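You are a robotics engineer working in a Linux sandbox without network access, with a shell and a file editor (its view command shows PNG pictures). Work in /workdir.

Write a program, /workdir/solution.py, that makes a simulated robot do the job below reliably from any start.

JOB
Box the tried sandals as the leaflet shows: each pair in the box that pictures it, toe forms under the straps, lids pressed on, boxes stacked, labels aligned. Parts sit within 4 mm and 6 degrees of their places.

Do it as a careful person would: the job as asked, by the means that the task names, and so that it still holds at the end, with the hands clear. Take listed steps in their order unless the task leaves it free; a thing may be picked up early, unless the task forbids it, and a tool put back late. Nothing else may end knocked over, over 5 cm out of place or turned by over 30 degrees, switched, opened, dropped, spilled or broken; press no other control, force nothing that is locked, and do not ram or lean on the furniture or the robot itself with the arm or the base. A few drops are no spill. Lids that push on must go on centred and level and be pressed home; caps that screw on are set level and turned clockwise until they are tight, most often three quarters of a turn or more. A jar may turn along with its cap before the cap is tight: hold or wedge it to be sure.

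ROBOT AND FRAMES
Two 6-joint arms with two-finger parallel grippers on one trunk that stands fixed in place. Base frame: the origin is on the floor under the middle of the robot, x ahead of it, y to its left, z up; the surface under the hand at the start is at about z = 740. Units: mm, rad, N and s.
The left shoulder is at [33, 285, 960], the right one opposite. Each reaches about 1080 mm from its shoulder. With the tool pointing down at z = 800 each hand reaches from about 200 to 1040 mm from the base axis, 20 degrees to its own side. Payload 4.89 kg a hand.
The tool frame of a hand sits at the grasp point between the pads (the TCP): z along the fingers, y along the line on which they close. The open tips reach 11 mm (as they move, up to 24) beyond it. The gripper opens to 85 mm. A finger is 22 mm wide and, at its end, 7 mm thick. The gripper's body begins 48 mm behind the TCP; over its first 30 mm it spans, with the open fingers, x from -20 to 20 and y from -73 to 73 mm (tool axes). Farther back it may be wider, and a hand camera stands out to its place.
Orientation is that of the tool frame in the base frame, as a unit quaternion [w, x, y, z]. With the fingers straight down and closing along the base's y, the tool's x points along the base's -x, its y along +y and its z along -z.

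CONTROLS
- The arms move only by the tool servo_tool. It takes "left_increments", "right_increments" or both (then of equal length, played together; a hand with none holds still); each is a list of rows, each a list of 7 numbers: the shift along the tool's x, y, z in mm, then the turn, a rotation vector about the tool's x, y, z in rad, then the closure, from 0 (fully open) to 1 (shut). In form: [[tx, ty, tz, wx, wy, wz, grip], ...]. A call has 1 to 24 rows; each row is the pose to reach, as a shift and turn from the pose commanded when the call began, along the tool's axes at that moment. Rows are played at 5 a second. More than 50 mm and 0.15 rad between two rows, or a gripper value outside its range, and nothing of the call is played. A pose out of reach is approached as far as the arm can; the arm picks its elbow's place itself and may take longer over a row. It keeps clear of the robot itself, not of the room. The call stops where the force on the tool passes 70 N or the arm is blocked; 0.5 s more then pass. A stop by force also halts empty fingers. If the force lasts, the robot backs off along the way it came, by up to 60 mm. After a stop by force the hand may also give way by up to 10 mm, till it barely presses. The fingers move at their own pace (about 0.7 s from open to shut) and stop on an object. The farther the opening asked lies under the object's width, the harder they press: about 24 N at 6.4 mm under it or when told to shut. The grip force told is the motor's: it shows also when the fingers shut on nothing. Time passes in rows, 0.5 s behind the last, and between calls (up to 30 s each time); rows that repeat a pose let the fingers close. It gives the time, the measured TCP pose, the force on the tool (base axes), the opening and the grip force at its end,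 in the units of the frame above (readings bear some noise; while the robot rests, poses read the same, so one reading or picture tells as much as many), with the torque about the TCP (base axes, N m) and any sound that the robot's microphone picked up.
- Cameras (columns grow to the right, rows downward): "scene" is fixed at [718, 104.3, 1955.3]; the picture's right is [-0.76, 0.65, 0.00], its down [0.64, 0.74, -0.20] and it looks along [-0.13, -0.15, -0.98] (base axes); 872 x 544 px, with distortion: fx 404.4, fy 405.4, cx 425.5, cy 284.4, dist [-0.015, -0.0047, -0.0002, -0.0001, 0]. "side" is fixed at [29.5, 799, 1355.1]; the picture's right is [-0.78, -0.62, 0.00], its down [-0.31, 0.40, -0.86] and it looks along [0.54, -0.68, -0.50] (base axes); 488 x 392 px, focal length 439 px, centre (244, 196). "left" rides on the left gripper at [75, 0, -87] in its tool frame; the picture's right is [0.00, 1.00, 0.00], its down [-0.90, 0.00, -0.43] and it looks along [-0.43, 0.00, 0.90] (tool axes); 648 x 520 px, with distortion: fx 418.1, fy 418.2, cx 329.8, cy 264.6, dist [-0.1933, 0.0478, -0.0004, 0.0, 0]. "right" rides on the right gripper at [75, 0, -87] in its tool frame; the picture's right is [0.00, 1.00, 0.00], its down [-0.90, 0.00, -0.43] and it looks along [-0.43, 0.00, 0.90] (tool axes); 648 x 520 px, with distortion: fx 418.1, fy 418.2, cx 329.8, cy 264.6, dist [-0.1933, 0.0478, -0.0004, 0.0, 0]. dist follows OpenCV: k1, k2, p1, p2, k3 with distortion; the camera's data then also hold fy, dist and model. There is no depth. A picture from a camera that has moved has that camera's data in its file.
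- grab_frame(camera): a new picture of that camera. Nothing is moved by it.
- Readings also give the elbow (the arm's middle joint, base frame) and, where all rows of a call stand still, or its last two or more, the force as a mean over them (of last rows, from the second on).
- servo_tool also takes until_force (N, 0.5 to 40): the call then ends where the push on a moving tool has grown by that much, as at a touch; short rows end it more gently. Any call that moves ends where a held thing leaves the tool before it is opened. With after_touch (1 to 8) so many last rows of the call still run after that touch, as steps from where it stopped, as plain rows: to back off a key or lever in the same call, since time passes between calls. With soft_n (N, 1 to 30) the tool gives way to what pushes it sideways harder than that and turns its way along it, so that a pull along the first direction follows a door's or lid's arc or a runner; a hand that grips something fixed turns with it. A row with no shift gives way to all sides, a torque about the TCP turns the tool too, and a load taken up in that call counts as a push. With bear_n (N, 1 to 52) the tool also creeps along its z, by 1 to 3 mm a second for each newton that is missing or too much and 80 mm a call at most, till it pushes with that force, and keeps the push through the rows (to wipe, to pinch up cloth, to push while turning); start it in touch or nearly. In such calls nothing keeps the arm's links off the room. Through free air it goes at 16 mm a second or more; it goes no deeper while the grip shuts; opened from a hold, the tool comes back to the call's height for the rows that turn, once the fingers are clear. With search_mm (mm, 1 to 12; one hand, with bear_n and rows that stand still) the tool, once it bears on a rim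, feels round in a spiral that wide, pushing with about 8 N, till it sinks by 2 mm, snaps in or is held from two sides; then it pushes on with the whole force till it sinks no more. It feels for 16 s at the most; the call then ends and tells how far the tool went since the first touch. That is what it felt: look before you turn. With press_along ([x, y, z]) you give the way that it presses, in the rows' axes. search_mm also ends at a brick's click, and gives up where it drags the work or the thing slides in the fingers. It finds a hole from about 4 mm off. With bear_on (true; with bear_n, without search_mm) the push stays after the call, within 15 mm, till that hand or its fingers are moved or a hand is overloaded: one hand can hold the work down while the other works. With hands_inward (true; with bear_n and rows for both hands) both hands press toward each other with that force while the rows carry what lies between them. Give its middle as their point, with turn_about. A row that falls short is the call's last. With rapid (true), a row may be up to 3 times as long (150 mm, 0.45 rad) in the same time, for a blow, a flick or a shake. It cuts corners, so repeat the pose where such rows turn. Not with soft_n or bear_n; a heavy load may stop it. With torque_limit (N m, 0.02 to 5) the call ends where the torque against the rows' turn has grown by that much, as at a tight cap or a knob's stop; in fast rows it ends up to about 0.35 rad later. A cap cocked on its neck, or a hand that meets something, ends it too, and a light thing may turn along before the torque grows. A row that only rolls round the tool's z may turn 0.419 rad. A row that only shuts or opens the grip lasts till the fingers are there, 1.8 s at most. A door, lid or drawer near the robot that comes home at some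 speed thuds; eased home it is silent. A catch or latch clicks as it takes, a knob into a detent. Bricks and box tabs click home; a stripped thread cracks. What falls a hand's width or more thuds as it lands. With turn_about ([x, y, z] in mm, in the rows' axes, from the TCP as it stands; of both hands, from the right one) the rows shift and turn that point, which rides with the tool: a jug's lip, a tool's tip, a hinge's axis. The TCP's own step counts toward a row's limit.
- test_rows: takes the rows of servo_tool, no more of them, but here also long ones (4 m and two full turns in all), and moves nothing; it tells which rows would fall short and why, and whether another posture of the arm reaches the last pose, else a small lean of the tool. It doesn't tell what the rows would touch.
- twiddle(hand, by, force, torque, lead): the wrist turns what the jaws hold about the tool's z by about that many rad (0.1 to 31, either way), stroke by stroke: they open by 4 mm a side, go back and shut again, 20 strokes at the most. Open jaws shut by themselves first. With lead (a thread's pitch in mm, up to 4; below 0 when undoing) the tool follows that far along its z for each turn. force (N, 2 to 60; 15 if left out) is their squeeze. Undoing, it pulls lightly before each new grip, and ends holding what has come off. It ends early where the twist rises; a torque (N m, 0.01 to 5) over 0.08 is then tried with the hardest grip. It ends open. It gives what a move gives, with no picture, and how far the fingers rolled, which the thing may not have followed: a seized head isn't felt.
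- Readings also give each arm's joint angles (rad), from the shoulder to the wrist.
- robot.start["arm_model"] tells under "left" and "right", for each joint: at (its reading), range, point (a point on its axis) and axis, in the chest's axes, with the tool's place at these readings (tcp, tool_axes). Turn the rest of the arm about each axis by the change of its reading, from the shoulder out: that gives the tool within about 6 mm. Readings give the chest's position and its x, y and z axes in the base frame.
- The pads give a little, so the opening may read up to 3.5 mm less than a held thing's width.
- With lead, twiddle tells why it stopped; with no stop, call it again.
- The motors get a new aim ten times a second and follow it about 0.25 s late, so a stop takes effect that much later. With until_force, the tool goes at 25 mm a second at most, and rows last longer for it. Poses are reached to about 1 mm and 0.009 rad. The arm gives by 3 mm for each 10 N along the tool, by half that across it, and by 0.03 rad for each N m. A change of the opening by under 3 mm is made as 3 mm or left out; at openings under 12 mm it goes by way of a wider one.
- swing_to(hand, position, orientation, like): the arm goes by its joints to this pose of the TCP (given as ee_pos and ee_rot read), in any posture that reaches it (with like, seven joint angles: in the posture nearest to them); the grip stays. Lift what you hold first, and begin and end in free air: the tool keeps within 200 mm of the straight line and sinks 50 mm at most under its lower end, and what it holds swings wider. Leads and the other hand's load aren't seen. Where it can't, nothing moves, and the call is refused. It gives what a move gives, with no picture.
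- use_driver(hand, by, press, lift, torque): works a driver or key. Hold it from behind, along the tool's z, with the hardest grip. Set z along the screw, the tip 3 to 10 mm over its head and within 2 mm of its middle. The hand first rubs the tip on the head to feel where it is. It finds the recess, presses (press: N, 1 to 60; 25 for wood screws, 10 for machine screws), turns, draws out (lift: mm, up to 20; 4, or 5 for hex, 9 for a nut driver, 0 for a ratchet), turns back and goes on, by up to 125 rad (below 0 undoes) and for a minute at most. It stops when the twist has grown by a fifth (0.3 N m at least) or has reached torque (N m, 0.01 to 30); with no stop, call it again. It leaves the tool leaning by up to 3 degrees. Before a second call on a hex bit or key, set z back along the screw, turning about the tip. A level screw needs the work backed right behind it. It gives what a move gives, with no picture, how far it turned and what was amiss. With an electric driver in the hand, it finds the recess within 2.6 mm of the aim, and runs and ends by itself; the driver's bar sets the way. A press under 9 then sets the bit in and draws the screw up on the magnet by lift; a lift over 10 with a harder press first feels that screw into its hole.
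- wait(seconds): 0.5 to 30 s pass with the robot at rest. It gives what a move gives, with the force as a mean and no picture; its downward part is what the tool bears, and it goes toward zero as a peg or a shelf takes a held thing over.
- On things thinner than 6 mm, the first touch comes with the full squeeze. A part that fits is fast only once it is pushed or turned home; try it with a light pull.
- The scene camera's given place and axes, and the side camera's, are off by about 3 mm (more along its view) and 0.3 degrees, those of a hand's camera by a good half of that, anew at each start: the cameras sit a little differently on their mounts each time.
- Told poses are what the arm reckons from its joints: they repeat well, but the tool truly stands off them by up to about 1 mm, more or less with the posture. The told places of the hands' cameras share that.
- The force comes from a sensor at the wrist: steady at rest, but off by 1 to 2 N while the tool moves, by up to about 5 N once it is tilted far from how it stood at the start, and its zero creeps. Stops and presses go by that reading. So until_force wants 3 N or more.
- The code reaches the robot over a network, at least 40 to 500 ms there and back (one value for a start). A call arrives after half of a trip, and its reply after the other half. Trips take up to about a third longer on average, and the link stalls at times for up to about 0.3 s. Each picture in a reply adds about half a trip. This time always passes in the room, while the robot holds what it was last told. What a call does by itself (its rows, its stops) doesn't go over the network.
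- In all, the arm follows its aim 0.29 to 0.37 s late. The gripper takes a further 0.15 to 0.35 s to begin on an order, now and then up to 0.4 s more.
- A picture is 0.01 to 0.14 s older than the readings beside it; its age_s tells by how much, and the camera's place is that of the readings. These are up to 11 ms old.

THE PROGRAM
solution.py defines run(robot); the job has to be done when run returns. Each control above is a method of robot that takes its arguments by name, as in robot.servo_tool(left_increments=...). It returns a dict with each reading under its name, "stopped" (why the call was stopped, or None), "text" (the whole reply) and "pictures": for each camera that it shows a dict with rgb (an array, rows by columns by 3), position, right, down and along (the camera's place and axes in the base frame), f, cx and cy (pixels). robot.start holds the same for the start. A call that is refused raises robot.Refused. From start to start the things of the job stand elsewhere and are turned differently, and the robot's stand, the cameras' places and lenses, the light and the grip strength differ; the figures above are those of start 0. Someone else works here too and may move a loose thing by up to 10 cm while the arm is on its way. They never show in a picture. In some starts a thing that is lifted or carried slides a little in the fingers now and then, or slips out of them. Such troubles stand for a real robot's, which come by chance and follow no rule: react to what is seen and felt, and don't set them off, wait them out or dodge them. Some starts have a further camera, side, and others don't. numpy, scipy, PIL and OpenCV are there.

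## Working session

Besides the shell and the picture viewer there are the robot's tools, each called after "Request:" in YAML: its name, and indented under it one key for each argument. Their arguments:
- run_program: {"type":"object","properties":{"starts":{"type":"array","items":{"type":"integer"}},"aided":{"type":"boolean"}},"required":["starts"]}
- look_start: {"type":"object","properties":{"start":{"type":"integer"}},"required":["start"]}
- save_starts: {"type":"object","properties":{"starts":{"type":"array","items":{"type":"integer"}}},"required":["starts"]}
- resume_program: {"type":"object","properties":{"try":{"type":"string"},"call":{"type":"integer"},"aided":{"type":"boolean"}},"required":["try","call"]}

Start 0 reads:
time: 0.0
left_ee_pos: [527.0, 191.4, 1114.4]
left_ee_rot: [0.001, 0.0, 1.0, 0.0]
left_force: [0.0, 0.0, 0.0]
left_torque: [0.0, 0.0, 0.0]
left_width: 85.3
left_gripper_force: 0.0
left_joint angles: [0.195, 0.026, 0.0, 1.618, 1.646, 1.571, 0.194]
left_elbow: [69.0, 411.1, 1385.1]
right_ee_pos: [612.4, -298.6, 1020.7]
right_ee_rot: [-0.001, 0.001, 1.0, 0.0]
right_force: [0.0, 0.0, 0.0]
right_torque: [0.0, 0.0, 0.0]
right_width: 85.3
right_gripper_force: 0.0
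right_joint angles: [-0.023, 0.178, 0.0, 1.691, 1.868, 1.571, -0.021]
right_elbow: [135.0, -415.1, 1378.0]
chest position: [0.0, -0.1, 960.1]
chest axes: [[1.0, 0.0, 0.0], [0.0, 1.0, 0.0], [0.0, 0.0, 1.0]]
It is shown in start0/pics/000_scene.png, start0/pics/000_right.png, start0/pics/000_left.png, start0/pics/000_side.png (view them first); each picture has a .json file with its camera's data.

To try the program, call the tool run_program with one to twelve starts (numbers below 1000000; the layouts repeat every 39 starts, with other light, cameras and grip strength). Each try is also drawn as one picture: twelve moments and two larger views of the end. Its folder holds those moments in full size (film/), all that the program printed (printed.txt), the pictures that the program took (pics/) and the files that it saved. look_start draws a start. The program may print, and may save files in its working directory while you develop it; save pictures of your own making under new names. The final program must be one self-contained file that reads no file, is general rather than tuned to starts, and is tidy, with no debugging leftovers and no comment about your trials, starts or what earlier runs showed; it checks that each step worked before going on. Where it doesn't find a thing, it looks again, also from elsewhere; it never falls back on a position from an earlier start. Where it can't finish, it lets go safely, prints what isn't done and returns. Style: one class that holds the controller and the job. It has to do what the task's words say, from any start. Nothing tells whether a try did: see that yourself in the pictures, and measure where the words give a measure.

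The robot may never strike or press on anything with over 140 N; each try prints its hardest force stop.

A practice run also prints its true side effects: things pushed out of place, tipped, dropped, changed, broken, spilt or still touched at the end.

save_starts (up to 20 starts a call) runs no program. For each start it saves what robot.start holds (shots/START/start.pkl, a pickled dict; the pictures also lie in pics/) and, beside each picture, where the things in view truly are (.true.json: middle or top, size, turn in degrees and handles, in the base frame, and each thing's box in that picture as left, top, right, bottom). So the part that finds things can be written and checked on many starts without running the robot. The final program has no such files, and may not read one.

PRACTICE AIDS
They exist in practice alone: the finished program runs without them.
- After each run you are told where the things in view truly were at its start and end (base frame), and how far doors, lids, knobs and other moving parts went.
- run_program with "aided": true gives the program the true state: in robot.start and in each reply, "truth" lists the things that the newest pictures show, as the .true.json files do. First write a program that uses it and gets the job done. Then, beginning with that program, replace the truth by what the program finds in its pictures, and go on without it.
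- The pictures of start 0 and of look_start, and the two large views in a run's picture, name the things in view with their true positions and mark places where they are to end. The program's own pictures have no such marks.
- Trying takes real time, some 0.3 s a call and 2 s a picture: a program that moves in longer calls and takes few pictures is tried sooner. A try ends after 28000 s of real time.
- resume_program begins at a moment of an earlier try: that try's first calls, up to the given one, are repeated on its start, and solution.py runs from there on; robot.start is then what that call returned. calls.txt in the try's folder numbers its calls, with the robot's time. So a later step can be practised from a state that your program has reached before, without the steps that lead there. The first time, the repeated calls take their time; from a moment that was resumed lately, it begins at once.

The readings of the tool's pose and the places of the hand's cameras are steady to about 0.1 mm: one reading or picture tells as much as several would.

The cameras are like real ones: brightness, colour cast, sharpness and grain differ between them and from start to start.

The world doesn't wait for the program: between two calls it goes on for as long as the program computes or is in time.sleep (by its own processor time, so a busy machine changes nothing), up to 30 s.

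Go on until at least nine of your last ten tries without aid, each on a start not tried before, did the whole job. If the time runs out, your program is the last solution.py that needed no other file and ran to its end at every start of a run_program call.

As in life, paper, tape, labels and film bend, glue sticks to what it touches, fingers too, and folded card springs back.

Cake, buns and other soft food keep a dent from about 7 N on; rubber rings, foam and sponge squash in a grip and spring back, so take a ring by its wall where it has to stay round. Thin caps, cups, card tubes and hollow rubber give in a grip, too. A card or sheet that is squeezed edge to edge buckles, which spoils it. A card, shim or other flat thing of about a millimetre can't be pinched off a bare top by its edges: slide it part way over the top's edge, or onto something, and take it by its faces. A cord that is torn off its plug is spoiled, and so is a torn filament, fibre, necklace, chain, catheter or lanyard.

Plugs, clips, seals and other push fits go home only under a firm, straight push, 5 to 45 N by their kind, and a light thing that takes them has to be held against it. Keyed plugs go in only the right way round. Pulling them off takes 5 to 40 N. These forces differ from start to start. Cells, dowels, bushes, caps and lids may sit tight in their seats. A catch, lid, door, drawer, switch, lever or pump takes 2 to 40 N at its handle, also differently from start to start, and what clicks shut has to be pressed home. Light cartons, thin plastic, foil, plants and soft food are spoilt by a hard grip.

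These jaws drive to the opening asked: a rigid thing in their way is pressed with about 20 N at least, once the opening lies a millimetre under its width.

```bash
cd /workdir; ls -laR . | head -50; cat start0/pics/*.json; nproc; free -g; python3 -V; pip list 2>/dev/null
```

```text
.:
total 16
drwxr-xr-x  4 agent agent 4096 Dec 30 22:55 .
drwxr-xr-x 22 root  root  4096 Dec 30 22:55 ..
drwxr-xr-x  2 agent agent 4096 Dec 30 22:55 pics
drwxr-xr-x  3 agent agent 4096 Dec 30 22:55 start0

./pics:
total 8
drwxr-xr-x 2 agent agent 4096 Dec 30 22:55 .
drwxr-xr-x 4 agent agent 4096 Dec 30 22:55 ..

./start0:
total 12
drwxr-xr-x 3 agent agent 4096 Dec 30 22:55 .
drwxr-xr-x 4 agent agent 4096 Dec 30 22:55 ..
drwxr-xr-x 2 agent agent 4096 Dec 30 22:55 pics

./start0/pics:
total 2008
drwxr-xr-x 2 agent agent   4096 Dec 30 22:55 .
drwxr-xr-x 3 agent agent   4096 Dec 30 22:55 ..
-rw-r--r-- 1 agent agent    271 Jan  1  1970 000_left.json
-rw-r--r-- 1 agent agent 490877 Jan  1  1970 000_left.png
-rw-r--r-- 1 agent agent    271 Jan  1  1970 000_right.json
-rw-r--r-- 1 agent agent 387834 Jan  1  1970 000_right.png
-rw-r--r-- 1 agent agent    276 Jan  1  1970 000_scene.json
-rw-r--r-- 1 agent agent 811581 Jan  1  1970 000_scene.png
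-rw-r--r-- 1 agent agent    195 Jan  1  1970 000_side.json
-rw-r--r-- 1 agent agent 335748 Jan  1  1970 000_side.png
{"position": [451.7, 191.4, 1201.6], "right": [0.0019, 1.0, -0.0016], "down": [0.9021, -0.0011, 0.4314], "along": [0.4314, -0.0023, -0.9021], "f": 418.1, "cx": 329.8, "cy": 264.6, "fy": 418.2, "dist": [-0.1933, 0.0478, -0.0004, 0.0, 0], "model": "radial", "age_s": 0.137}{"position": [536.8, -297.8, 1108.3], "right": [0.0021, 1.0, -0.0017], "down": [0.9036, -0.0011, 0.4284], "along": [0.4284, -0.0024, -0.9036], "f": 418.1, "cx": 329.8, "cy": 264.6, "fy": 418.2, "dist": [-0.1933, 0.0478, -0.0004, 0.0, 0], "model": "radial", "age_s": 0.11}{"position": [718.0, 104.3, 1955.3], "right": [-0.7574, 0.6529, 0.0], "down": [0.6394, 0.7418, -0.2023], "along": [-0.1321, -0.1532, -0.9793], "f": 404.4, "cx": 425.5, "cy": 284.4, "fy": 405.4, "dist": [-0.015, -0.0047, -0.0002, -0.0001, 0], "model": "radial", "age_s": 0.131}{"position": [29.5, 799.0, 1355.1], "right": [-0.7839, -0.6208, 0.0], "down": [-0.3131, 0.3953, -0.8636], "along": [0.5361, -0.677, -0.5043], "f": 439.0, "cx": 244.0, "cy": 196.0, "age_s": 0.128}2
               total        used        free      shared  buff/cache   available
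Mem:               3           0           3           0           0           3
Swap:              0           0           0
Python 3.13.15
```

View /workdir/start0/pics/000_scene.png

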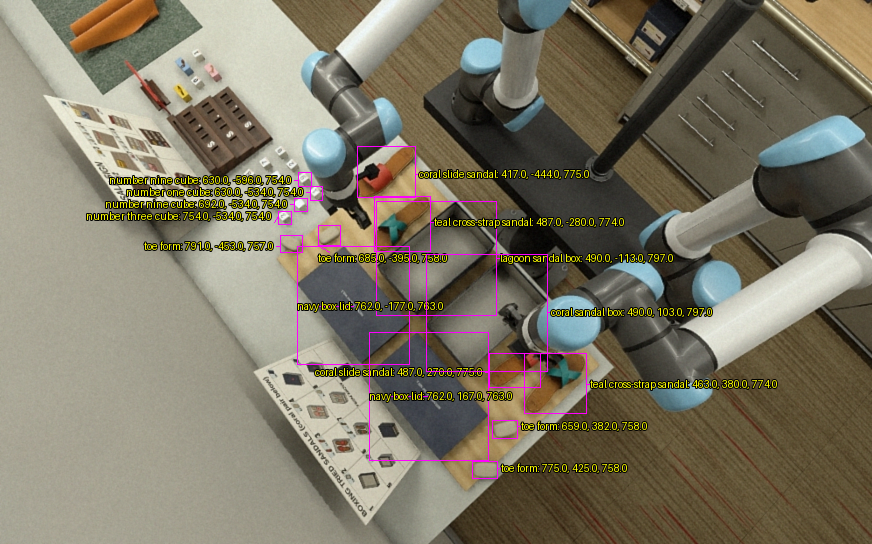

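View /workdir/start0/pics/000_right.png

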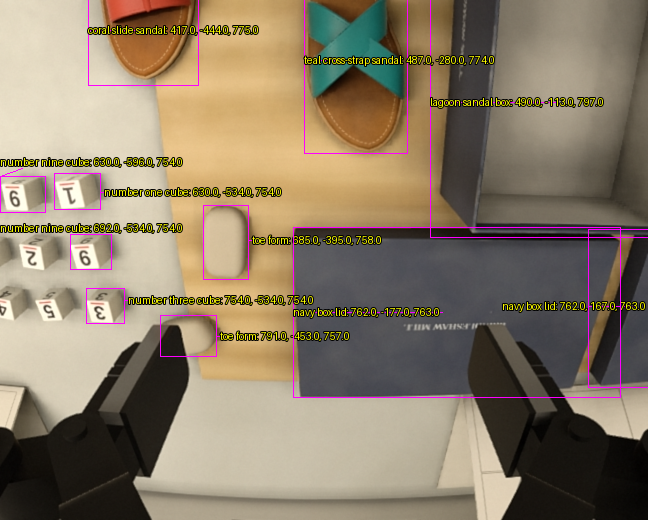

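View /workdir/start0/pics/000_left.png

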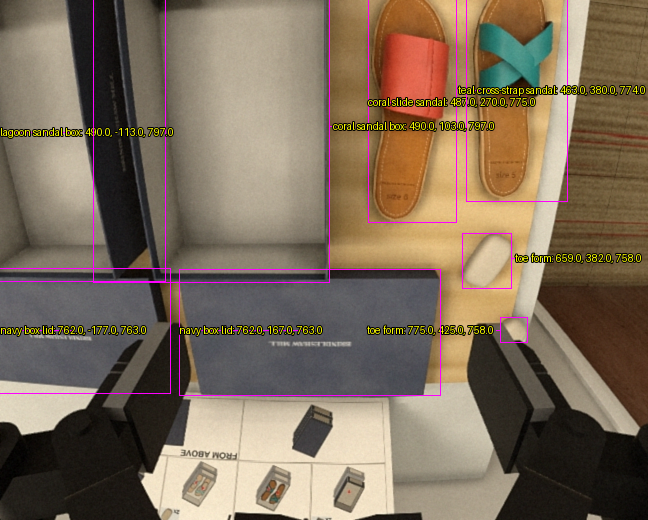

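View /workdir/start0/pics/000_side.png

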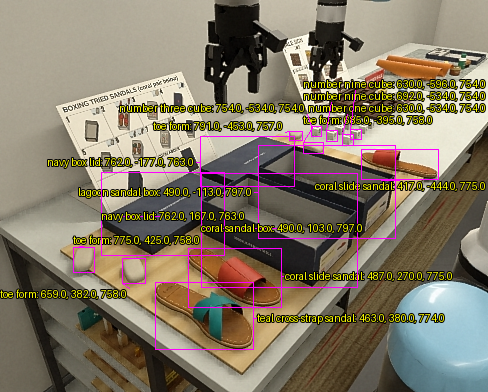

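Request:
save_starts:
  starts: [0,1,2,3,4,5,6,7,8,9,10,11,12,13,14,15,16,17,18,19]

```text
shots/0: start.pkl, pics/000_scene.true.json, pics/000_right.true.json, pics/000_left.true.json, pics/000_side.true.json
shots/1: start.pkl, pics/000_scene.true.json, pics/000_right.true.json, pics/000_left.true.json, pics/000_side.true.json
shots/2: start.pkl, pics/000_scene.true.json, pics/000_right.true.json, pics/000_left.true.json, pics/000_side.true.json
shots/3: start.pkl, pics/000_scene.true.json, pics/000_right.true.json, pics/000_left.true.json, pics/000_side.true.json
shots/4: start.pkl, pics/000_scene.true.json, pics/000_right.true.json, pics/000_left.true.json, pics/000_side.true.json
shots/5: start.pkl, pics/000_scene.true.json, pics/000_right.true.json, pics/000_left.true.json, pics/000_side.true.json
shots/6: start.pkl, pics/000_scene.true.json, pics/000_right.true.json, pics/000_left.true.json, pics/000_side.true.json
shots/7: start.pkl, pics/000_scene.true.json, pics/000_right.true.json, pics/000_left.true.json, pics/000_side.true.json
shots/8: start.pkl, pics/000_scene.true.json, pics/000_right.true.json, pics/000_left.true.json, pics/000_side.true.json
shots/9: start.pkl, pics/000_scene.true.json, pics/000_right.true.json, pics/000_left.true.json, pics/000_side.true.json
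shots/10: start.pkl, pics/000_scene.true.json, pics/000_right.true.json, pics/000_left.true.json, pics/000_side.true.json
shots/11: start.pkl, pics/000_scene.true.json, pics/000_right.true.json, pics/000_left.true.json, pics/000_side.true.json
shots/12: start.pkl, pics/000_scene.true.json, pics/000_right.true.json, pics/000_left.true.json, pics/000_side.true.json
shots/13: start.pkl, pics/000_scene.true.json, pics/000_right.true.json, pics/000_left.true.json, pics/000_side.true.json
shots/14: start.pkl, pics/000_scene.true.json, pics/000_right.true.json, pics/000_left.true.json, pics/000_side.true.json
shots/15: start.pkl, pics/000_scene.true.json, pics/000_right.true.json, pics/000_left.true.json, pics/000_side.true.json
shots/16: start.pkl, pics/000_scene.true.json, pics/000_right.true.json, pics/000_left.true.json, pics/000_side.true.json
shots/17: start.pkl, pics/000_scene.true.json, pics/000_right.true.json, pics/000_left.true.json, pics/000_side.true.json
shots/18: start.pkl, pics/000_scene.true.json, pics/000_right.true.json, pics/000_left.true.json, pics/000_side.true.json
shots/19: start.pkl, pics/000_scene.true.json, pics/000_right.true.json, pics/000_left.true.json, pics/000_side.true.json
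```

```bash
cd /workdir; ls -R shots | head -40; cat shots/0/pics/*scene*.true.json; python3 -c "
import pickle
d=pickle.load(open('shots/0/start.pkl','rb'))
for k,v in d.items():
    if k!='pictures': print(k,':',v)
print({k:list(v) for k,v in d['pictures'].items()})
import cv2,scipy,numpy; print(cv2.__version__,scipy.__version__,numpy.__version__)
"
```

```text
shots:
0
1
10
11
12
13
14
15
16
17
18
19
2
3
4
5
6
7
8
9

shots/0:
pics
start.pkl

shots/0/pics:
000_left.json
000_left.png
000_left.true.json
000_right.json
000_right.png
000_right.true.json
000_scene.json
000_scene.png
000_scene.true.json
000_side.json
000_side.png
000_side.true.json

{"time_s": 0.0, "things": [{"name": "coral slide sandal", "centre": [417.0, -444.0, 775.0], "size": [239.0, 80.0, 52.0], "yaw": 2.0, "tilt": 0, "foot_top_z": [749.0, 801.0], "box": [357, 146, 415, 197]}, {"name": "toe form", "centre": [659.0, 382.0, 758.0], "size": [70.0, 40.0, 18.0], "yaw": -27.0, "tilt": 0, "foot_top_z": [749.0, 768.0], "box": [492, 420, 517, 438]}, {"name": "coral slide sandal", "centre": [487.0, 270.0, 775.0], "size": [239.0, 80.0, 52.0], "yaw": 177.0, "tilt": 0, "foot_top_z": [749.0, 801.0], "box": [489, 353, 540, 387]}, {"name": "toe form", "centre": [685.0, -395.0, 758.0], "size": [70.0, 40.0, 18.0], "yaw": 174.0, "tilt": 0, "foot_top_z": [749.0, 768.0], "box": [318, 225, 340, 245]}, {"name": "lagoon sandal box", "centre": [490.0, -113.0, 797.0], "size": [174.0, 300.0, 96.0], "yaw": -90.0, "tilt": 0, "foot_top_z": [749.0, 845.0], "box": [376, 201, 496, 315]}, {"name": "teal cross-strap sandal", "centre": [463.0, 380.0, 774.0], "size": [230.0, 78.0, 49.0], "yaw": -177.0, "tilt": 0, "foot_top_z": [749.0, 798.0], "box": [524, 353, 586, 413]}, {"name": "toe form", "centre": [775.0, 425.0, 758.0], "size": [70.0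, 40.0, 18.0], "yaw": 138.0, "tilt": 0, "foot_top_z": [749.0, 768.0], "box": [472, 461, 497, 478]}, {"name": "teal cross-strap sandal", "centre": [487.0, -280.0, 774.0], "size": [230.0, 78.0, 49.0], "yaw": 3.0, "tilt": 0, "foot_top_z": [749.0, 798.0], "box": [374, 196, 430, 251]}, {"name": "toe form", "centre": [791.0, -453.0, 757.0], "size": [70.0, 40.0, 18.0], "yaw": -70.0, "tilt": 13, "foot_top_z": [739.0, 774.0], "box": [280, 235, 302, 252]}, {"name": "navy box lid", "centre": [762.0, 167.0, 763.0], "size": [181.0, 307.0, 28.0], "yaw": 180.0, "tilt": 0, "foot_top_z": [749.0, 777.0], "box": [369, 332, 488, 460]}, {"name": "navy box lid", "centre": [762.0, -177.0, 763.0], "size": [181.0, 307.0, 28.0], "yaw": 180.0, "tilt": 0, "foot_top_z": [749.0, 777.0], "box": [297, 246, 409, 364]}, {"name": "coral sandal box", "centre": [490.0, 103.0, 797.0], "size": [174.0, 300.0, 96.0], "yaw": -90.0, "tilt": 0, "foot_top_z": [749.0, 845.0], "box": [426, 254, 547, 371]}, {"name": "number one cube", "centre": [630.0, -534.0, 754.0], "size": [26.0, 26.0, 28.0], "yaw": -88.0, "tilt": 0, "foot_top_z": [740.0, 768.0], "box": [310, 186, 322, 200]}, {"name": "number nine cube", "centre": [692.0, -534.0, 754.0], "size": [26.0, 26.0, 28.0], "yaw": -89.0, "tilt": 0, "foot_top_z": [740.0, 768.0], "box": [294, 198, 307, 211]}, {"name": "number three cube", "centre": [754.0, -534.0, 754.0], "size": [26.0, 26.0, 28.0], "yaw": -92.0, "tilt": 0, "foot_top_z": [740.0, 768.0], "box": [278, 211, 291, 224]}, {"name": "number nine cube", "centre": [630.0, -596.0, 754.0], "size": [26.0, 26.0, 28.0], "yaw": -94.0, "tilt": 0, "foot_top_z": [740.0, 768.0], "box": [298, 172, 311, 186]}]}stopped : None
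text : time: 0.0
left_ee_pos: [527.0, 191.4, 1114.4]
left_ee_rot: [0.001, 0.0, 1.0, 0.0]
left_force: [0.0, 0.0, 0.0]
left_torque: [0.0, 0.0, 0.0]
left_width: 85.3
left_gripper_force: 0.0
left_joint angles: [0.195, 0.026, 0.0, 1.618, 1.646, 1.571, 0.194]
left_elbow: [69.0, 411.1, 1385.1]
right_ee_pos: [612.4, -298.6, 1020.7]
right_ee_rot: [-0.001, 0.001, 1.0, 0.0]
right_force: [0.0, 0.0, 0.0]
right_torque: [0.0, 0.0, 0.0]
right_width: 85.3
right_gripper_force: 0.0
right_joint angles: [-0.023, 0.178, 0.0, 1.691, 1.868, 1.571, -0.021]
right_elbow: [135.0, -415.1, 1378.0]
chest position: [0.0, -0.1, 960.1]
chest axes: [[1.0, 0.0, 0.0], [0.0, 1.0, 0.0], [0.0, 0.0, 1.0]]
time : 0.0
left_ee_pos : [527.0, 191.4, 1114.4]
left_ee_rot : [0.001, 0.0, 1.0, 0.0]
left_force : [0.0, 0.0, 0.0]
left_torque : [0.0, 0.0, 0.0]
left_width : 85.3
left_gripper_force : 0.0
left_joint angles : [0.195, 0.026, 0.0, 1.618, 1.646, 1.571, 0.194]
left_elbow : [69.0, 411.1, 1385.1]
right_ee_pos : [612.4, -298.6, 1020.7]
right_ee_rot : [-0.001, 0.001, 1.0, 0.0]
right_force : [0.0, 0.0, 0.0]
right_torque : [0.0, 0.0, 0.0]
right_width : 85.3
right_gripper_force : 0.0
right_joint angles : [-0.023, 0.178, 0.0, 1.691, 1.868, 1.571, -0.021]
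right_elbow : [135.0, -415.1, 1378.0]
chest position : [0.0, -0.1, 960.1]
chest axes : [[1.0, 0.0, 0.0], [0.0, 1.0, 0.0], [0.0, 0.0, 1.0]]
arm_model : {'left': {'at': [0.1946, 0.02601, 0.0, 1.61792, 1.64515, 1.57062, 0.19391], 'range': [[-2.96706, 2.96706], [-1.65806, 1.95477], [0.0, 0.0], [0.03491, 2.86234], [-1.15192, 4.76475], [-2.96706, 2.96706], [-3.05433, 3.05433]], 'point': [[60.0, 420.0, 0.0], [33.3, 284.6, 0.0], [33.3, 284.6, 0.0], [69.5, 411.0, 424.9], [453.0, 335.4, 396.3], [428.5, 210.8, 396.3], [526.7, 191.4, 296.4]], 'axis': [[0.0, 0.0, -1.0], [0.1935, 0.9811, 0.0], [0.0, 0.0, 0.0], [0.1935, 0.9811, 0.0], [-0.1935, -0.9811, 0.0], [0.9811, -0.1935, 0.0014], [-0.0013, 0.0004, 1.0]], 'slides': [False, False, False, False, False, False, False], 'tcp': [526.9, 191.3, 154.3], 'tool_axes': [[-1.0, 0.0008, -0.0013], [0.0008, 1.0, -0.0004], [0.0013, -0.0004, -1.0]]}, 'right': {'at': [-0.02269, 0.17802, 0.0, 1.6914, 1.86733, 1.57149, -0.02129], 'range': [[-2.96706, 2.96706], [-1.65806, 1.95477], [0.0, 0.0], [0.03491, 2.86234], [-1.15192, 4.76475], [-2.96706, 2.96706], [-3.05433, 3.05433]], 'point': [[60.0, -420.0, 0.0], [63.1, -282.0, 0.0], [63.1, -282.0, 0.0], [135.4, -414.7, 418.3], [510.0, -423.2, 302.9], [512.9, -296.2, 302.9], [612.6, -298.6, 202.7]], 'axis': [[0.0, 0.0, 1.0], [0.0227, 0.9997, 0.0], [0.0, 0.0, 0.0], [0.0227, 0.9997, 0.0], [-0.0227, -0.9997, 0.0], [-0.9997, 0.0227, 0.0022], [-0.0022, -0.0006, -1.0]], 'slides': [False, False, False, False, False, False, False], 'tcp': [612.3, -298.7, 60.7], 'tool_axes': [[-1.0, 0.0013, 0.0022], [0.0013, 1.0, -0.0007], [-0.0022, -0.0006, -1.0]]}}
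{'scene': ['position', 'right', 'down', 'along', 'f', 'cx', 'cy', 'fy', 'dist', 'model', 'age_s', 'rgb'], 'right': ['position', 'right', 'down', 'along', 'f', 'cx', 'cy', 'fy', 'dist', 'model', 'age_s', 'rgb'], 'left': ['position', 'right', 'down', 'along', 'f', 'cx', 'cy', 'fy', 'dist', 'model', 'age_s', 'rgb'], 'side': ['position', 'right', 'down', 'along', 'f', 'cx', 'cy', 'age_s', 'rgb']}
4.12.0 1.16.1 2.3.5
```

Request:
save_starts:
  starts: [20,21,22,23,24,25,26,27,28,29,30,31,32,33,34,35,36,37,38]

```text
shots/20: start.pkl, pics/000_scene.true.json, pics/000_right.true.json, pics/000_left.true.json, pics/000_side.true.json
shots/21: start.pkl, pics/000_scene.true.json, pics/000_right.true.json, pics/000_left.true.json, pics/000_side.true.json
shots/22: start.pkl, pics/000_scene.true.json, pics/000_right.true.json, pics/000_left.true.json, pics/000_side.true.json
shots/23: start.pkl, pics/000_scene.true.json, pics/000_right.true.json, pics/000_left.true.json, pics/000_side.true.json
shots/24: start.pkl, pics/000_scene.true.json, pics/000_right.true.json, pics/000_left.true.json, pics/000_side.true.json
shots/25: start.pkl, pics/000_scene.true.json, pics/000_right.true.json, pics/000_left.true.json, pics/000_side.true.json
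shots/26: start.pkl, pics/000_scene.true.json, pics/000_right.true.json, pics/000_left.true.json, pics/000_side.true.json
shots/27: start.pkl, pics/000_scene.true.json, pics/000_right.true.json, pics/000_left.true.json, pics/000_side.true.json
shots/28: start.pkl, pics/000_scene.true.json, pics/000_right.true.json, pics/000_left.true.json, pics/000_side.true.json
shots/29: start.pkl, pics/000_scene.true.json, pics/000_right.true.json, pics/000_left.true.json, pics/000_side.true.json
shots/30: start.pkl, pics/000_scene.true.json, pics/000_right.true.json, pics/000_left.true.json, pics/000_side.true.json
shots/31: start.pkl, pics/000_scene.true.json, pics/000_right.true.json, pics/000_left.true.json, pics/000_side.true.json
shots/32: start.pkl, pics/000_scene.true.json, pics/000_right.true.json, pics/000_left.true.json, pics/000_side.true.json
shots/33: start.pkl, pics/000_scene.true.json, pics/000_right.true.json, pics/000_left.true.json, pics/000_side.true.json
shots/34: start.pkl, pics/000_scene.true.json, pics/000_right.true.json, pics/000_left.true.json, pics/000_side.true.json
shots/35: start.pkl, pics/000_scene.true.json, pics/000_right.true.json, pics/000_left.true.json, pics/000_side.true.json
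shots/36: start.pkl, pics/000_scene.true.json, pics/000_right.true.json, pics/000_left.true.json, pics/000_side.true.json
shots/37: start.pkl, pics/000_scene.true.json, pics/000_right.true.json, pics/000_left.true.json, pics/000_side.true.json
shots/38: start.pkl, pics/000_scene.true.json, pics/000_right.true.json, pics/000_left.true.json, pics/000_side.true.json
```

```bash
cd /workdir; cat > summ.py <<'E'
import json,glob,pickle,sys
for s in range(39):
    T={}
    for f in glob.glob(f'shots/{s}/pics/*.true.json'):
        for t in json.load(open(f))['things']:
            T[(t['name'],tuple(t['centre']))]=t
    d=pickle.load(open(f'shots/{s}/start.pkl','rb'))
    print('START',s,list(d['pictures']),d['left_ee_pos'],d['right_ee_pos'],d['chest position'], d['pictures']['scene']['position'],d['pictures']['scene']['rgb'].shape,d['pictures']['left']['rgb'].shape,d['pictures']['left']['f'])
    for k in sorted(T):
        t=T[k]
        if 'cube' in k[0]: continue
        if len(sys.argv)>1 and s>=int(sys.argv[1]): continue
        print('   ',t['name'][:14].ljust(14),[int(x) for x in t['centre']],int(t['yaw']),t['tilt'],[int(x) for x in t['size']], [k for k in t if k not in('name','centre','size','yaw','tilt','foot_top_z','box')])
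E
python3 summ.py 8
```

```text
START 0 ['scene', 'right', 'left', 'side'] [527.0, 191.4, 1114.4] [612.4, -298.6, 1020.7] [0.0, -0.1, 960.1] [ 718.   104.3 1955.3] (544, 872, 3) (520, 648, 3) 418.1
    coral sandal b [490, 103, 797] -90 0 [174, 300, 96] []
    coral slide sa [417, -444, 775] 2 0 [239, 80, 52] []
    coral slide sa [487, 270, 775] 177 0 [239, 80, 52] []
    lagoon sandal  [490, -113, 797] -90 0 [174, 300, 96] []
    navy box lid   [762, -177, 763] 180 0 [181, 307, 28] []
    navy box lid   [762, 167, 763] 180 0 [181, 307, 28] []
    teal cross-str [463, 380, 774] -177 0 [230, 78, 49] []
    teal cross-str [487, -280, 774] 3 0 [230, 78, 49] []
    toe form       [659, 382, 758] -27 0 [70, 40, 18] []
    toe form       [685, -395, 758] 174 0 [70, 40, 18] []
    toe form       [775, 425, 758] 138 0 [70, 40, 18] []
    toe form       [791, -453, 757] -70 13 [70, 40, 18] []
START 1 ['scene', 'right', 'left', 'side'] [554.4, 81.0, 1042.6] [547.3, -473.6, 1044.7] [-0.0, 0.1, 960.0] [ 281.1   24.7 1947.9] (544, 872, 3) (520, 648, 3) 418.1
    coral sandal b [390, 3, 797] -90 0 [174, 300, 96] []
    coral slide sa [317, -563, 774] 88 4 [239, 80, 52] []
    coral slide sa [387, 171, 775] 177 0 [239, 80, 52] []
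    lagoon sandal  [390, -213, 797] -90 0 [174, 300, 96] []
    navy box lid   [662, -277, 763] -180 0 [181, 307, 28] []
    navy box lid   [662, 67, 763] -180 0 [181, 307, 28] []
    returns board  [490, -105, 744] -90 0 [880, 530, 9] []
    teal cross-str [363, 303, 774] 162 0 [230, 78, 49] []
    teal cross-str [387, -380, 774] 3 0 [230, 78, 49] []
    toe form       [434, -476, 758] 165 0 [70, 40, 18] []
    toe form       [592, 321, 758] -54 0 [70, 40, 18] []
    toe form       [687, -534, 758] 165 0 [70, 40, 18] []
    toe form       [727, 295, 758] 28 0 [70, 40, 18] []
START 2 ['scene', 'right', 'left', 'side'] [550.6, 107.2, 1075.5] [573.8, -314.0, 1083.7] [-0.2, 0.0, 959.9] [  87.6 -130.6 2249.4] (544, 872, 3) (520, 648, 3) 418.1
    coral sandal b [440, 53, 797] -90 0 [174, 300, 96] []
    coral slide sa [413, -439, 775] -3 0 [239, 80, 52] []
    coral slide sa [437, 221, 775] 177 0 [239, 80, 52] []
    lagoon sandal  [440, -163, 797] -90 0 [174, 300, 96] []
    navy box lid   [712, -227, 763] -180 0 [181, 307, 28] []
    navy box lid   [712, 117, 763] -180 0 [181, 307, 28] []
    returns board  [540, -55, 744] -90 0 [880, 530, 9] []
    teal cross-str [437, -330, 774] 3 0 [230, 78, 49] []
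    teal cross-str [437, 357, 774] 172 0 [230, 78, 49] []
    toe form       [624, -484, 758] -71 0 [70, 40, 18] []
    toe form       [635, 385, 758] 125 0 [70, 40, 18] []
    toe form       [774, -455, 758] 153 0 [70, 40, 18] []
    toe form       [796, 353, 758] -87 0 [70, 40, 18] []
START 3 ['scene', 'right', 'left', 'side'] [615.5, 293.6, 1118.4] [561.5, -205.5, 1012.5] [0.1, 0.0, 959.9] [ 223.4  -79.3 1906.4] (544, 872, 3) (520, 648, 3) 418.1
    coral sandal b [440, 153, 797] -90 0 [174, 300, 96] []
    coral slide sa [423, -395, 775] 2 0 [239, 80, 52] []
    coral slide sa [437, 320, 775] 177 0 [239, 80, 52] []
    lagoon sandal  [440, -63, 797] -90 0 [174, 300, 96] []
    navy box lid   [712, -127, 763] 180 0 [181, 307, 28] []
    navy box lid   [712, 217, 763] 180 0 [181, 307, 28] []
    returns board  [540, 45, 744] -90 0 [880, 530, 9] []
    teal cross-str [413, 430, 774] -177 0 [230, 78, 49] []
    teal cross-str [437, -230, 774] 3 0 [230, 78, 49] []
    toe form       [604, -353, 758] 170 0 [70, 40, 18] []
    toe form       [607, 453, 758] 18 0 [70, 40, 18] []
    toe form       [729, 494, 756] 153 15 [70, 40, 18] []
    toe form       [744, -386, 758] -174 0 [70, 40, 18] []
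START 4 ['scene', 'right', 'left', 'side'] [650.8, 301.8, 1091.8] [666.6, -282.8, 1045.0] [0.1, -0.2, 960.1] [ 222.7  199.8 2245.2] (544, 872, 3) (520, 648, 3) 418.1
    coral sandal b [540, 203, 797] -90 0 [174, 300, 96] []
    coral slide sa [529, -305, 775] 176 0 [239, 80, 52] []
    coral slide sa [537, 370, 775] 177 0 [239, 80, 52] []
    lagoon sandal  [540, -13, 797] -90 0 [174, 300, 96] []
    navy box lid   [812, -77, 763] 180 0 [181, 307, 28] []
    navy box lid   [812, 267, 763] 180 0 [181, 307, 28] []
    teal cross-str [483, 502, 774] -5 0 [230, 78, 49] []
    teal cross-str [537, -180, 774] 3 0 [230, 78, 49] []
    toe form       [710, 501, 758] -49 0 [70, 40, 18] []
    toe form       [720, -340, 758] -121 0 [70, 40, 18] []
    toe form       [820, -352, 757] 155 17 [70, 40, 18] []
    toe form       [891, 481, 758] -93 0 [70, 40, 18] []
START 5 ['scene', 'right', 'left', 'side'] [595.3, 56.3, 1019.2] [591.1, -468.1, 1080.2] [-0.0, -0.1, 960.0] [ 312.4 -159.  1953.7] (544, 872, 3) (520, 648, 3) 418.1
    coral sandal b [490, 3, 797] -90 0 [174, 300, 96] []
    coral slide sa [463, -489, 775] -3 0 [239, 80, 52] []
    coral slide sa [487, 171, 775] 177 0 [239, 80, 52] []
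    lagoon sandal  [490, -213, 797] -90 0 [174, 300, 96] []
    navy box lid   [762, -277, 763] -180 0 [181, 307, 28] []
    navy box lid   [762, 67, 763] -180 0 [181, 307, 28] []
    returns board  [590, -105, 744] -90 0 [880, 530, 9] []
    teal cross-str [463, 280, 774] -177 0 [230, 78, 49] []
    teal cross-str [487, -380, 774] 3 0 [230, 78, 49] []
    toe form       [630, -518, 758] -71 0 [70, 40, 18] []
    toe form       [650, 316, 758] 100 0 [70, 40, 18] []
    toe form       [822, 350, 754] 180 17 [70, 40, 18] []
    toe form       [865, -511, 756] 144 13 [70, 40, 18] []
START 6 ['scene', 'right', 'left', 'side'] [670.9, 279.3, 1066.0] [547.7, -246.2, 1073.0] [0.0, 0.2, 959.9] [ 174.5  121.2 1901.4] (544, 872, 3) (520, 648, 3) 418.1
    boxing leaflet [878, -15, 873] -90 0 [420, 193, 265] []
    coral sandal b [390, 103, 797] -90 0 [174, 300, 96] []
    coral slide sa [339, -418, 775] -3 0 [239, 80, 52] []
    coral slide sa [387, 270, 775] 177 0 [239, 80, 52] []
    lagoon sandal  [390, -113, 797] -90 0 [174, 300, 96] []
    navy box lid   [662, -177, 763] 180 0 [181, 307, 28] []
    navy box lid   [662, 167, 763] 180 0 [181, 307, 28] []
    returns board  [490, -5, 744] -90 0 [880, 530, 9] []
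    teal cross-str [327, 423, 774] 1 0 [230, 78, 49] []
    teal cross-str [387, -280, 774] 3 0 [230, 78, 49] []
    toe form       [539, -433, 758] 52 0 [70, 40, 18] []
    toe form       [567, 420, 758] 140 0 [70, 40, 18] []
    toe form       [645, -392, 758] 104 0 [70, 40, 18] []
    toe form       [679, 445, 756] -159 16 [70, 40, 18] []
START 7 ['scene', 'right', 'left', 'side'] [619.6, 216.0, 1064.8] [582.6, -274.8, 1048.0] [-0.2, -0.0, 960.1] [ 342.  -201.8 1906.2] (544, 872, 3) (520, 648, 3) 418.1
    coral sandal b [540, 103, 797] -90 0 [174, 300, 96] []
    coral slide sa [493, -461, 773] -10 8 [239, 80, 52] []
    coral slide sa [537, 270, 775] 177 0 [239, 80, 52] []
    lagoon sandal  [540, -113, 797] -90 0 [174, 300, 96] []
    navy box lid   [812, -177, 763] 180 0 [181, 307, 28] []
    navy box lid   [812, 167, 763] 180 0 [181, 307, 28] []
    returns board  [640, -5, 744] -90 0 [880, 530, 9] []
    teal cross-str [537, -280, 774] 3 0 [230, 78, 49] []
    teal cross-str [554, 427, 774] -4 0 [230, 78, 49] []
    toe form       [732, -458, 756] -56 12 [70, 40, 18] []
    toe form       [735, 385, 758] -174 0 [70, 40, 18] []
    toe form       [830, -452, 756] 6 22 [70, 40, 18] []
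    toe form       [842, 416, 758] -89 0 [70, 40, 18] []
START 8 ['scene', 'right', 'left', 'side'] [525.6, 195.5, 1105.6] [529.0, -185.6, 1088.2] [0.1, -0.1, 960.2] [ 298.2  180.4 1961.2] (544, 872, 3) (520, 648, 3) 418.1
START 9 ['scene', 'right', 'left', 'side'] [543.7, 136.8, 1106.5] [500.3, -253.0, 1104.9] [0.0, 0.2, 960.1] [ 424.6 -302.7 1944.4] (544, 872, 3) (520, 648, 3) 418.1
START 10 ['scene', 'right', 'left', 'side'] [595.3, 88.5, 1041.5] [551.4, -393.1, 1052.1] [-0.0, -0.2, 960.0] [ 406.6  -42.4 1937. ] (544, 872, 3) (520, 648, 3) 418.1
START 11 ['scene', 'right', 'left', 'side'] [547.4, 119.9, 1112.8] [670.0, -403.9, 1040.6] [-0.1, 0.2, 959.9] [ 257.8 -173.6 1929.2] (544, 872, 3) (520, 648, 3) 418.1
START 12 ['scene', 'right', 'left', 'side'] [619.4, 146.9, 1030.6] [628.8, -328.1, 1113.2] [0.2, -0.2, 960.1] [  41.4   15.9 1879.5] (544, 872, 3) (520, 648, 3) 418.1
START 13 ['scene', 'right', 'left', 'side'] [557.3, 284.9, 1033.0] [600.1, -315.3, 1049.5] [-0.0, -0.1, 960.1] [ 303.7  -57.6 1934.8] (544, 872, 3) (520, 648, 3) 418.1
START 14 ['scene', 'right', 'left', 'side'] [537.4, 158.7, 1092.0] [613.6, -334.6, 1070.0] [0.1, 0.0, 960.0] [ 338.3   57.4 1943.1] (544, 872, 3) (520, 648, 3) 418.1
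START 15 ['scene', 'right', 'left', 'side'] [641.8, 77.4, 1016.7] [607.1, -479.2, 1041.4] [-0.0, -0.1, 959.9] [ 2.7610e+02 -1.1000e+00  1.9304e+03] (544, 872, 3) (520, 648, 3) 418.1
START 16 ['scene', 'right', 'left', 'side'] [548.4, 117.0, 1076.1] [553.0, -411.6, 1083.8] [-0.0, 0.0, 959.9] [ 367.6  -25.5 1960.7] (544, 872, 3) (520, 648, 3) 418.1
START 17 ['scene', 'right', 'left', 'side'] [634.5, 250.1, 1056.1] [534.7, -168.1, 1025.4] [-0.0, -0.1, 959.9] [ 737.2 -322.6 1878.1] (544, 872, 3) (520, 648, 3) 418.1
START 18 ['scene', 'right', 'left', 'side'] [540.2, 150.0, 1048.7] [568.0, -267.6, 1088.7] [0.0, 0.1, 959.8] [ 175.   366.8 2244.7] (544, 872, 3) (520, 648, 3) 418.1
START 19 ['scene', 'right', 'left', 'side'] [548.0, 119.4, 1106.4] [498.7, -378.5, 1099.4] [-0.1, 0.1, 960.0] [  70.7 -125.8 1907.7] (544, 872, 3) (520, 648, 3) 418.1
START 20 ['scene', 'right', 'left', 'side'] [520.8, 208.2, 1065.7] [642.1, -395.7, 1083.7] [0.0, 0.0, 960.1] [ 319.    76.3 1940.8] (544, 872, 3) (520, 648, 3) 418.1
START 21 ['scene', 'right', 'left', 'side'] [581.9, 227.0, 1022.0] [650.0, -320.6, 1065.2] [0.0, 0.0, 959.9] [ 313.3 -297.5 2231.7] (544, 872, 3) (520, 648, 3) 418.1
START 22 ['scene', 'right', 'left', 'side'] [639.3, 372.4, 1092.8] [544.3, -134.3, 1032.2] [0.1, 0.0, 960.0] [ 267.2  -50.6 1934.7] (544, 872, 3) (520, 648, 3) 418.1
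START 23 ['scene', 'right', 'left', 'side'] [531.7, 177.1, 1056.5] [667.3, -247.9, 1035.5] [-0.1, -0.0, 960.0] [ 253.7  241.8 2279.1] (544, 872, 3) (520, 648, 3) 418.1
START 24 ['scene', 'right', 'left', 'side'] [535.6, 164.9, 1032.7] [678.7, -313.1, 1009.7] [0.0, 0.1, 960.0] [ 137.7  129.5 1855.1] (544, 872, 3) (520, 648, 3) 418.1
START 25 ['scene', 'right', 'left', 'side'] [631.1, 141.6, 1012.2] [518.0, -384.4, 1013.8] [-0.0, 0.1, 960.0] [-1.3000e+00 -2.4390e+02  2.2439e+03] (544, 872, 3) (520, 648, 3) 418.1
START 26 ['scene', 'right', 'left', 'side'] [504.3, 244.4, 1068.0] [517.9, -214.9, 1105.4] [-0.0, -0.0, 960.0] [ 386.7  126.5 1933.5] (544, 872, 3) (520, 648, 3) 418.1
START 27 ['scene', 'right', 'left', 'side'] [522.5, 203.3, 1066.4] [650.5, -219.8, 1014.1] [-0.1, -0.2, 960.0] [ 291.3 -185.2 1889.6] (544, 872, 3) (520, 648, 3) 418.1
START 28 ['scene', 'right', 'left', 'side'] [584.7, 200.6, 1071.1] [499.9, -253.3, 1045.3] [0.2, -0.1, 960.1] [ 419.9 -101.7 1991.4] (544, 872, 3) (520, 648, 3) 418.1
START 29 ['scene', 'right', 'left', 'side'] [538.5, 155.8, 1014.7] [551.6, -324.3, 1053.0] [-0.1, -0.0, 960.0] [ 264.1    5.3 1947.7] (544, 872, 3) (520, 648, 3) 418.1
START 30 ['scene', 'right', 'left', 'side'] [547.7, 119.7, 1043.6] [588.4, -351.4, 1043.7] [0.1, -0.0, 960.1] [ 3.9610e+02 -1.0000e+00  1.9303e+03] (544, 872, 3) (520, 648, 3) 418.1
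START 31 ['scene', 'right', 'left', 'side'] [535.2, 166.7, 1084.7] [656.9, -457.2, 1027.5] [-0.0, -0.2, 959.9] [ 533.9 -157.2 1968.3] (544, 872, 3) (520, 648, 3) 418.1
START 32 ['scene', 'right', 'left', 'side'] [536.1, 288.3, 1084.0] [535.0, -168.0, 1046.2] [0.0, -0.1, 960.0] [ 274.5  206.5 1977.6] (544, 872, 3) (520, 648, 3) 418.1
START 33 ['scene', 'right', 'left', 'side'] [541.8, 146.1, 1093.0] [610.5, -290.0, 1075.3] [-0.1, -0.1, 959.9] [ 321.6 -310.9 1935.6] (544, 872, 3) (520, 648, 3) 418.1
START 34 ['scene', 'right', 'left', 'side'] [621.6, 342.1, 1102.2] [514.4, -222.4, 1101.3] [0.0, 0.0, 960.0] [ 104.8 -185.8 2233.8] (544, 872, 3) (520, 648, 3) 418.1
START 35 ['scene', 'right', 'left', 'side'] [478.5, 291.6, 1091.2] [531.9, -177.4, 1048.5] [-0.0, -0.1, 959.9] [ 386.9  366.9 1893.4] (544, 872, 3) (520, 648, 3) 418.1
START 36 ['scene', 'right', 'left', 'side'] [640.4, 167.1, 1044.2] [594.5, -380.0, 1014.2] [0.0, 0.1, 959.9] [ 186.8   59.5 1900.9] (544, 872, 3) (520, 648, 3) 418.1
START 37 ['scene', 'right', 'left', 'side'] [550.6, 105.9, 1065.1] [559.5, -299.0, 1081.7] [0.0, 0.0, 960.2] [ 364.  -205.2 1969.7] (544, 872, 3) (520, 648, 3) 418.1
START 38 ['scene', 'right', 'left', 'side'] [679.1, 298.6, 1010.2] [517.4, -215.6, 1077.7] [-0.0, -0.1, 959.9] [ 477.6  -49.2 1977.6] (544, 872, 3) (520, 648, 3) 418.1
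```

```bash
cd /workdir; mkdir -p tmp; python3 -c "
import cv2,numpy as np
for k in range(3):
    ims=[cv2.imread(f'shots/{s}/pics/000_scene.png') for s in range(k*4,k*4+4)]
    cv2.imwrite(f'tmp/m{k}.png',np.vstack([np.hstack(ims[:2]),np.hstack(ims[2:])]))
ims=[cv2.imread(f'shots/{s}/pics/000_side.png') for s in range(12)]
cv2.imwrite('tmp/side.png',np.vstack([np.hstack(ims[i:i+4]) for i in (0,4,8)]))
"
```

```text
(no output)
```

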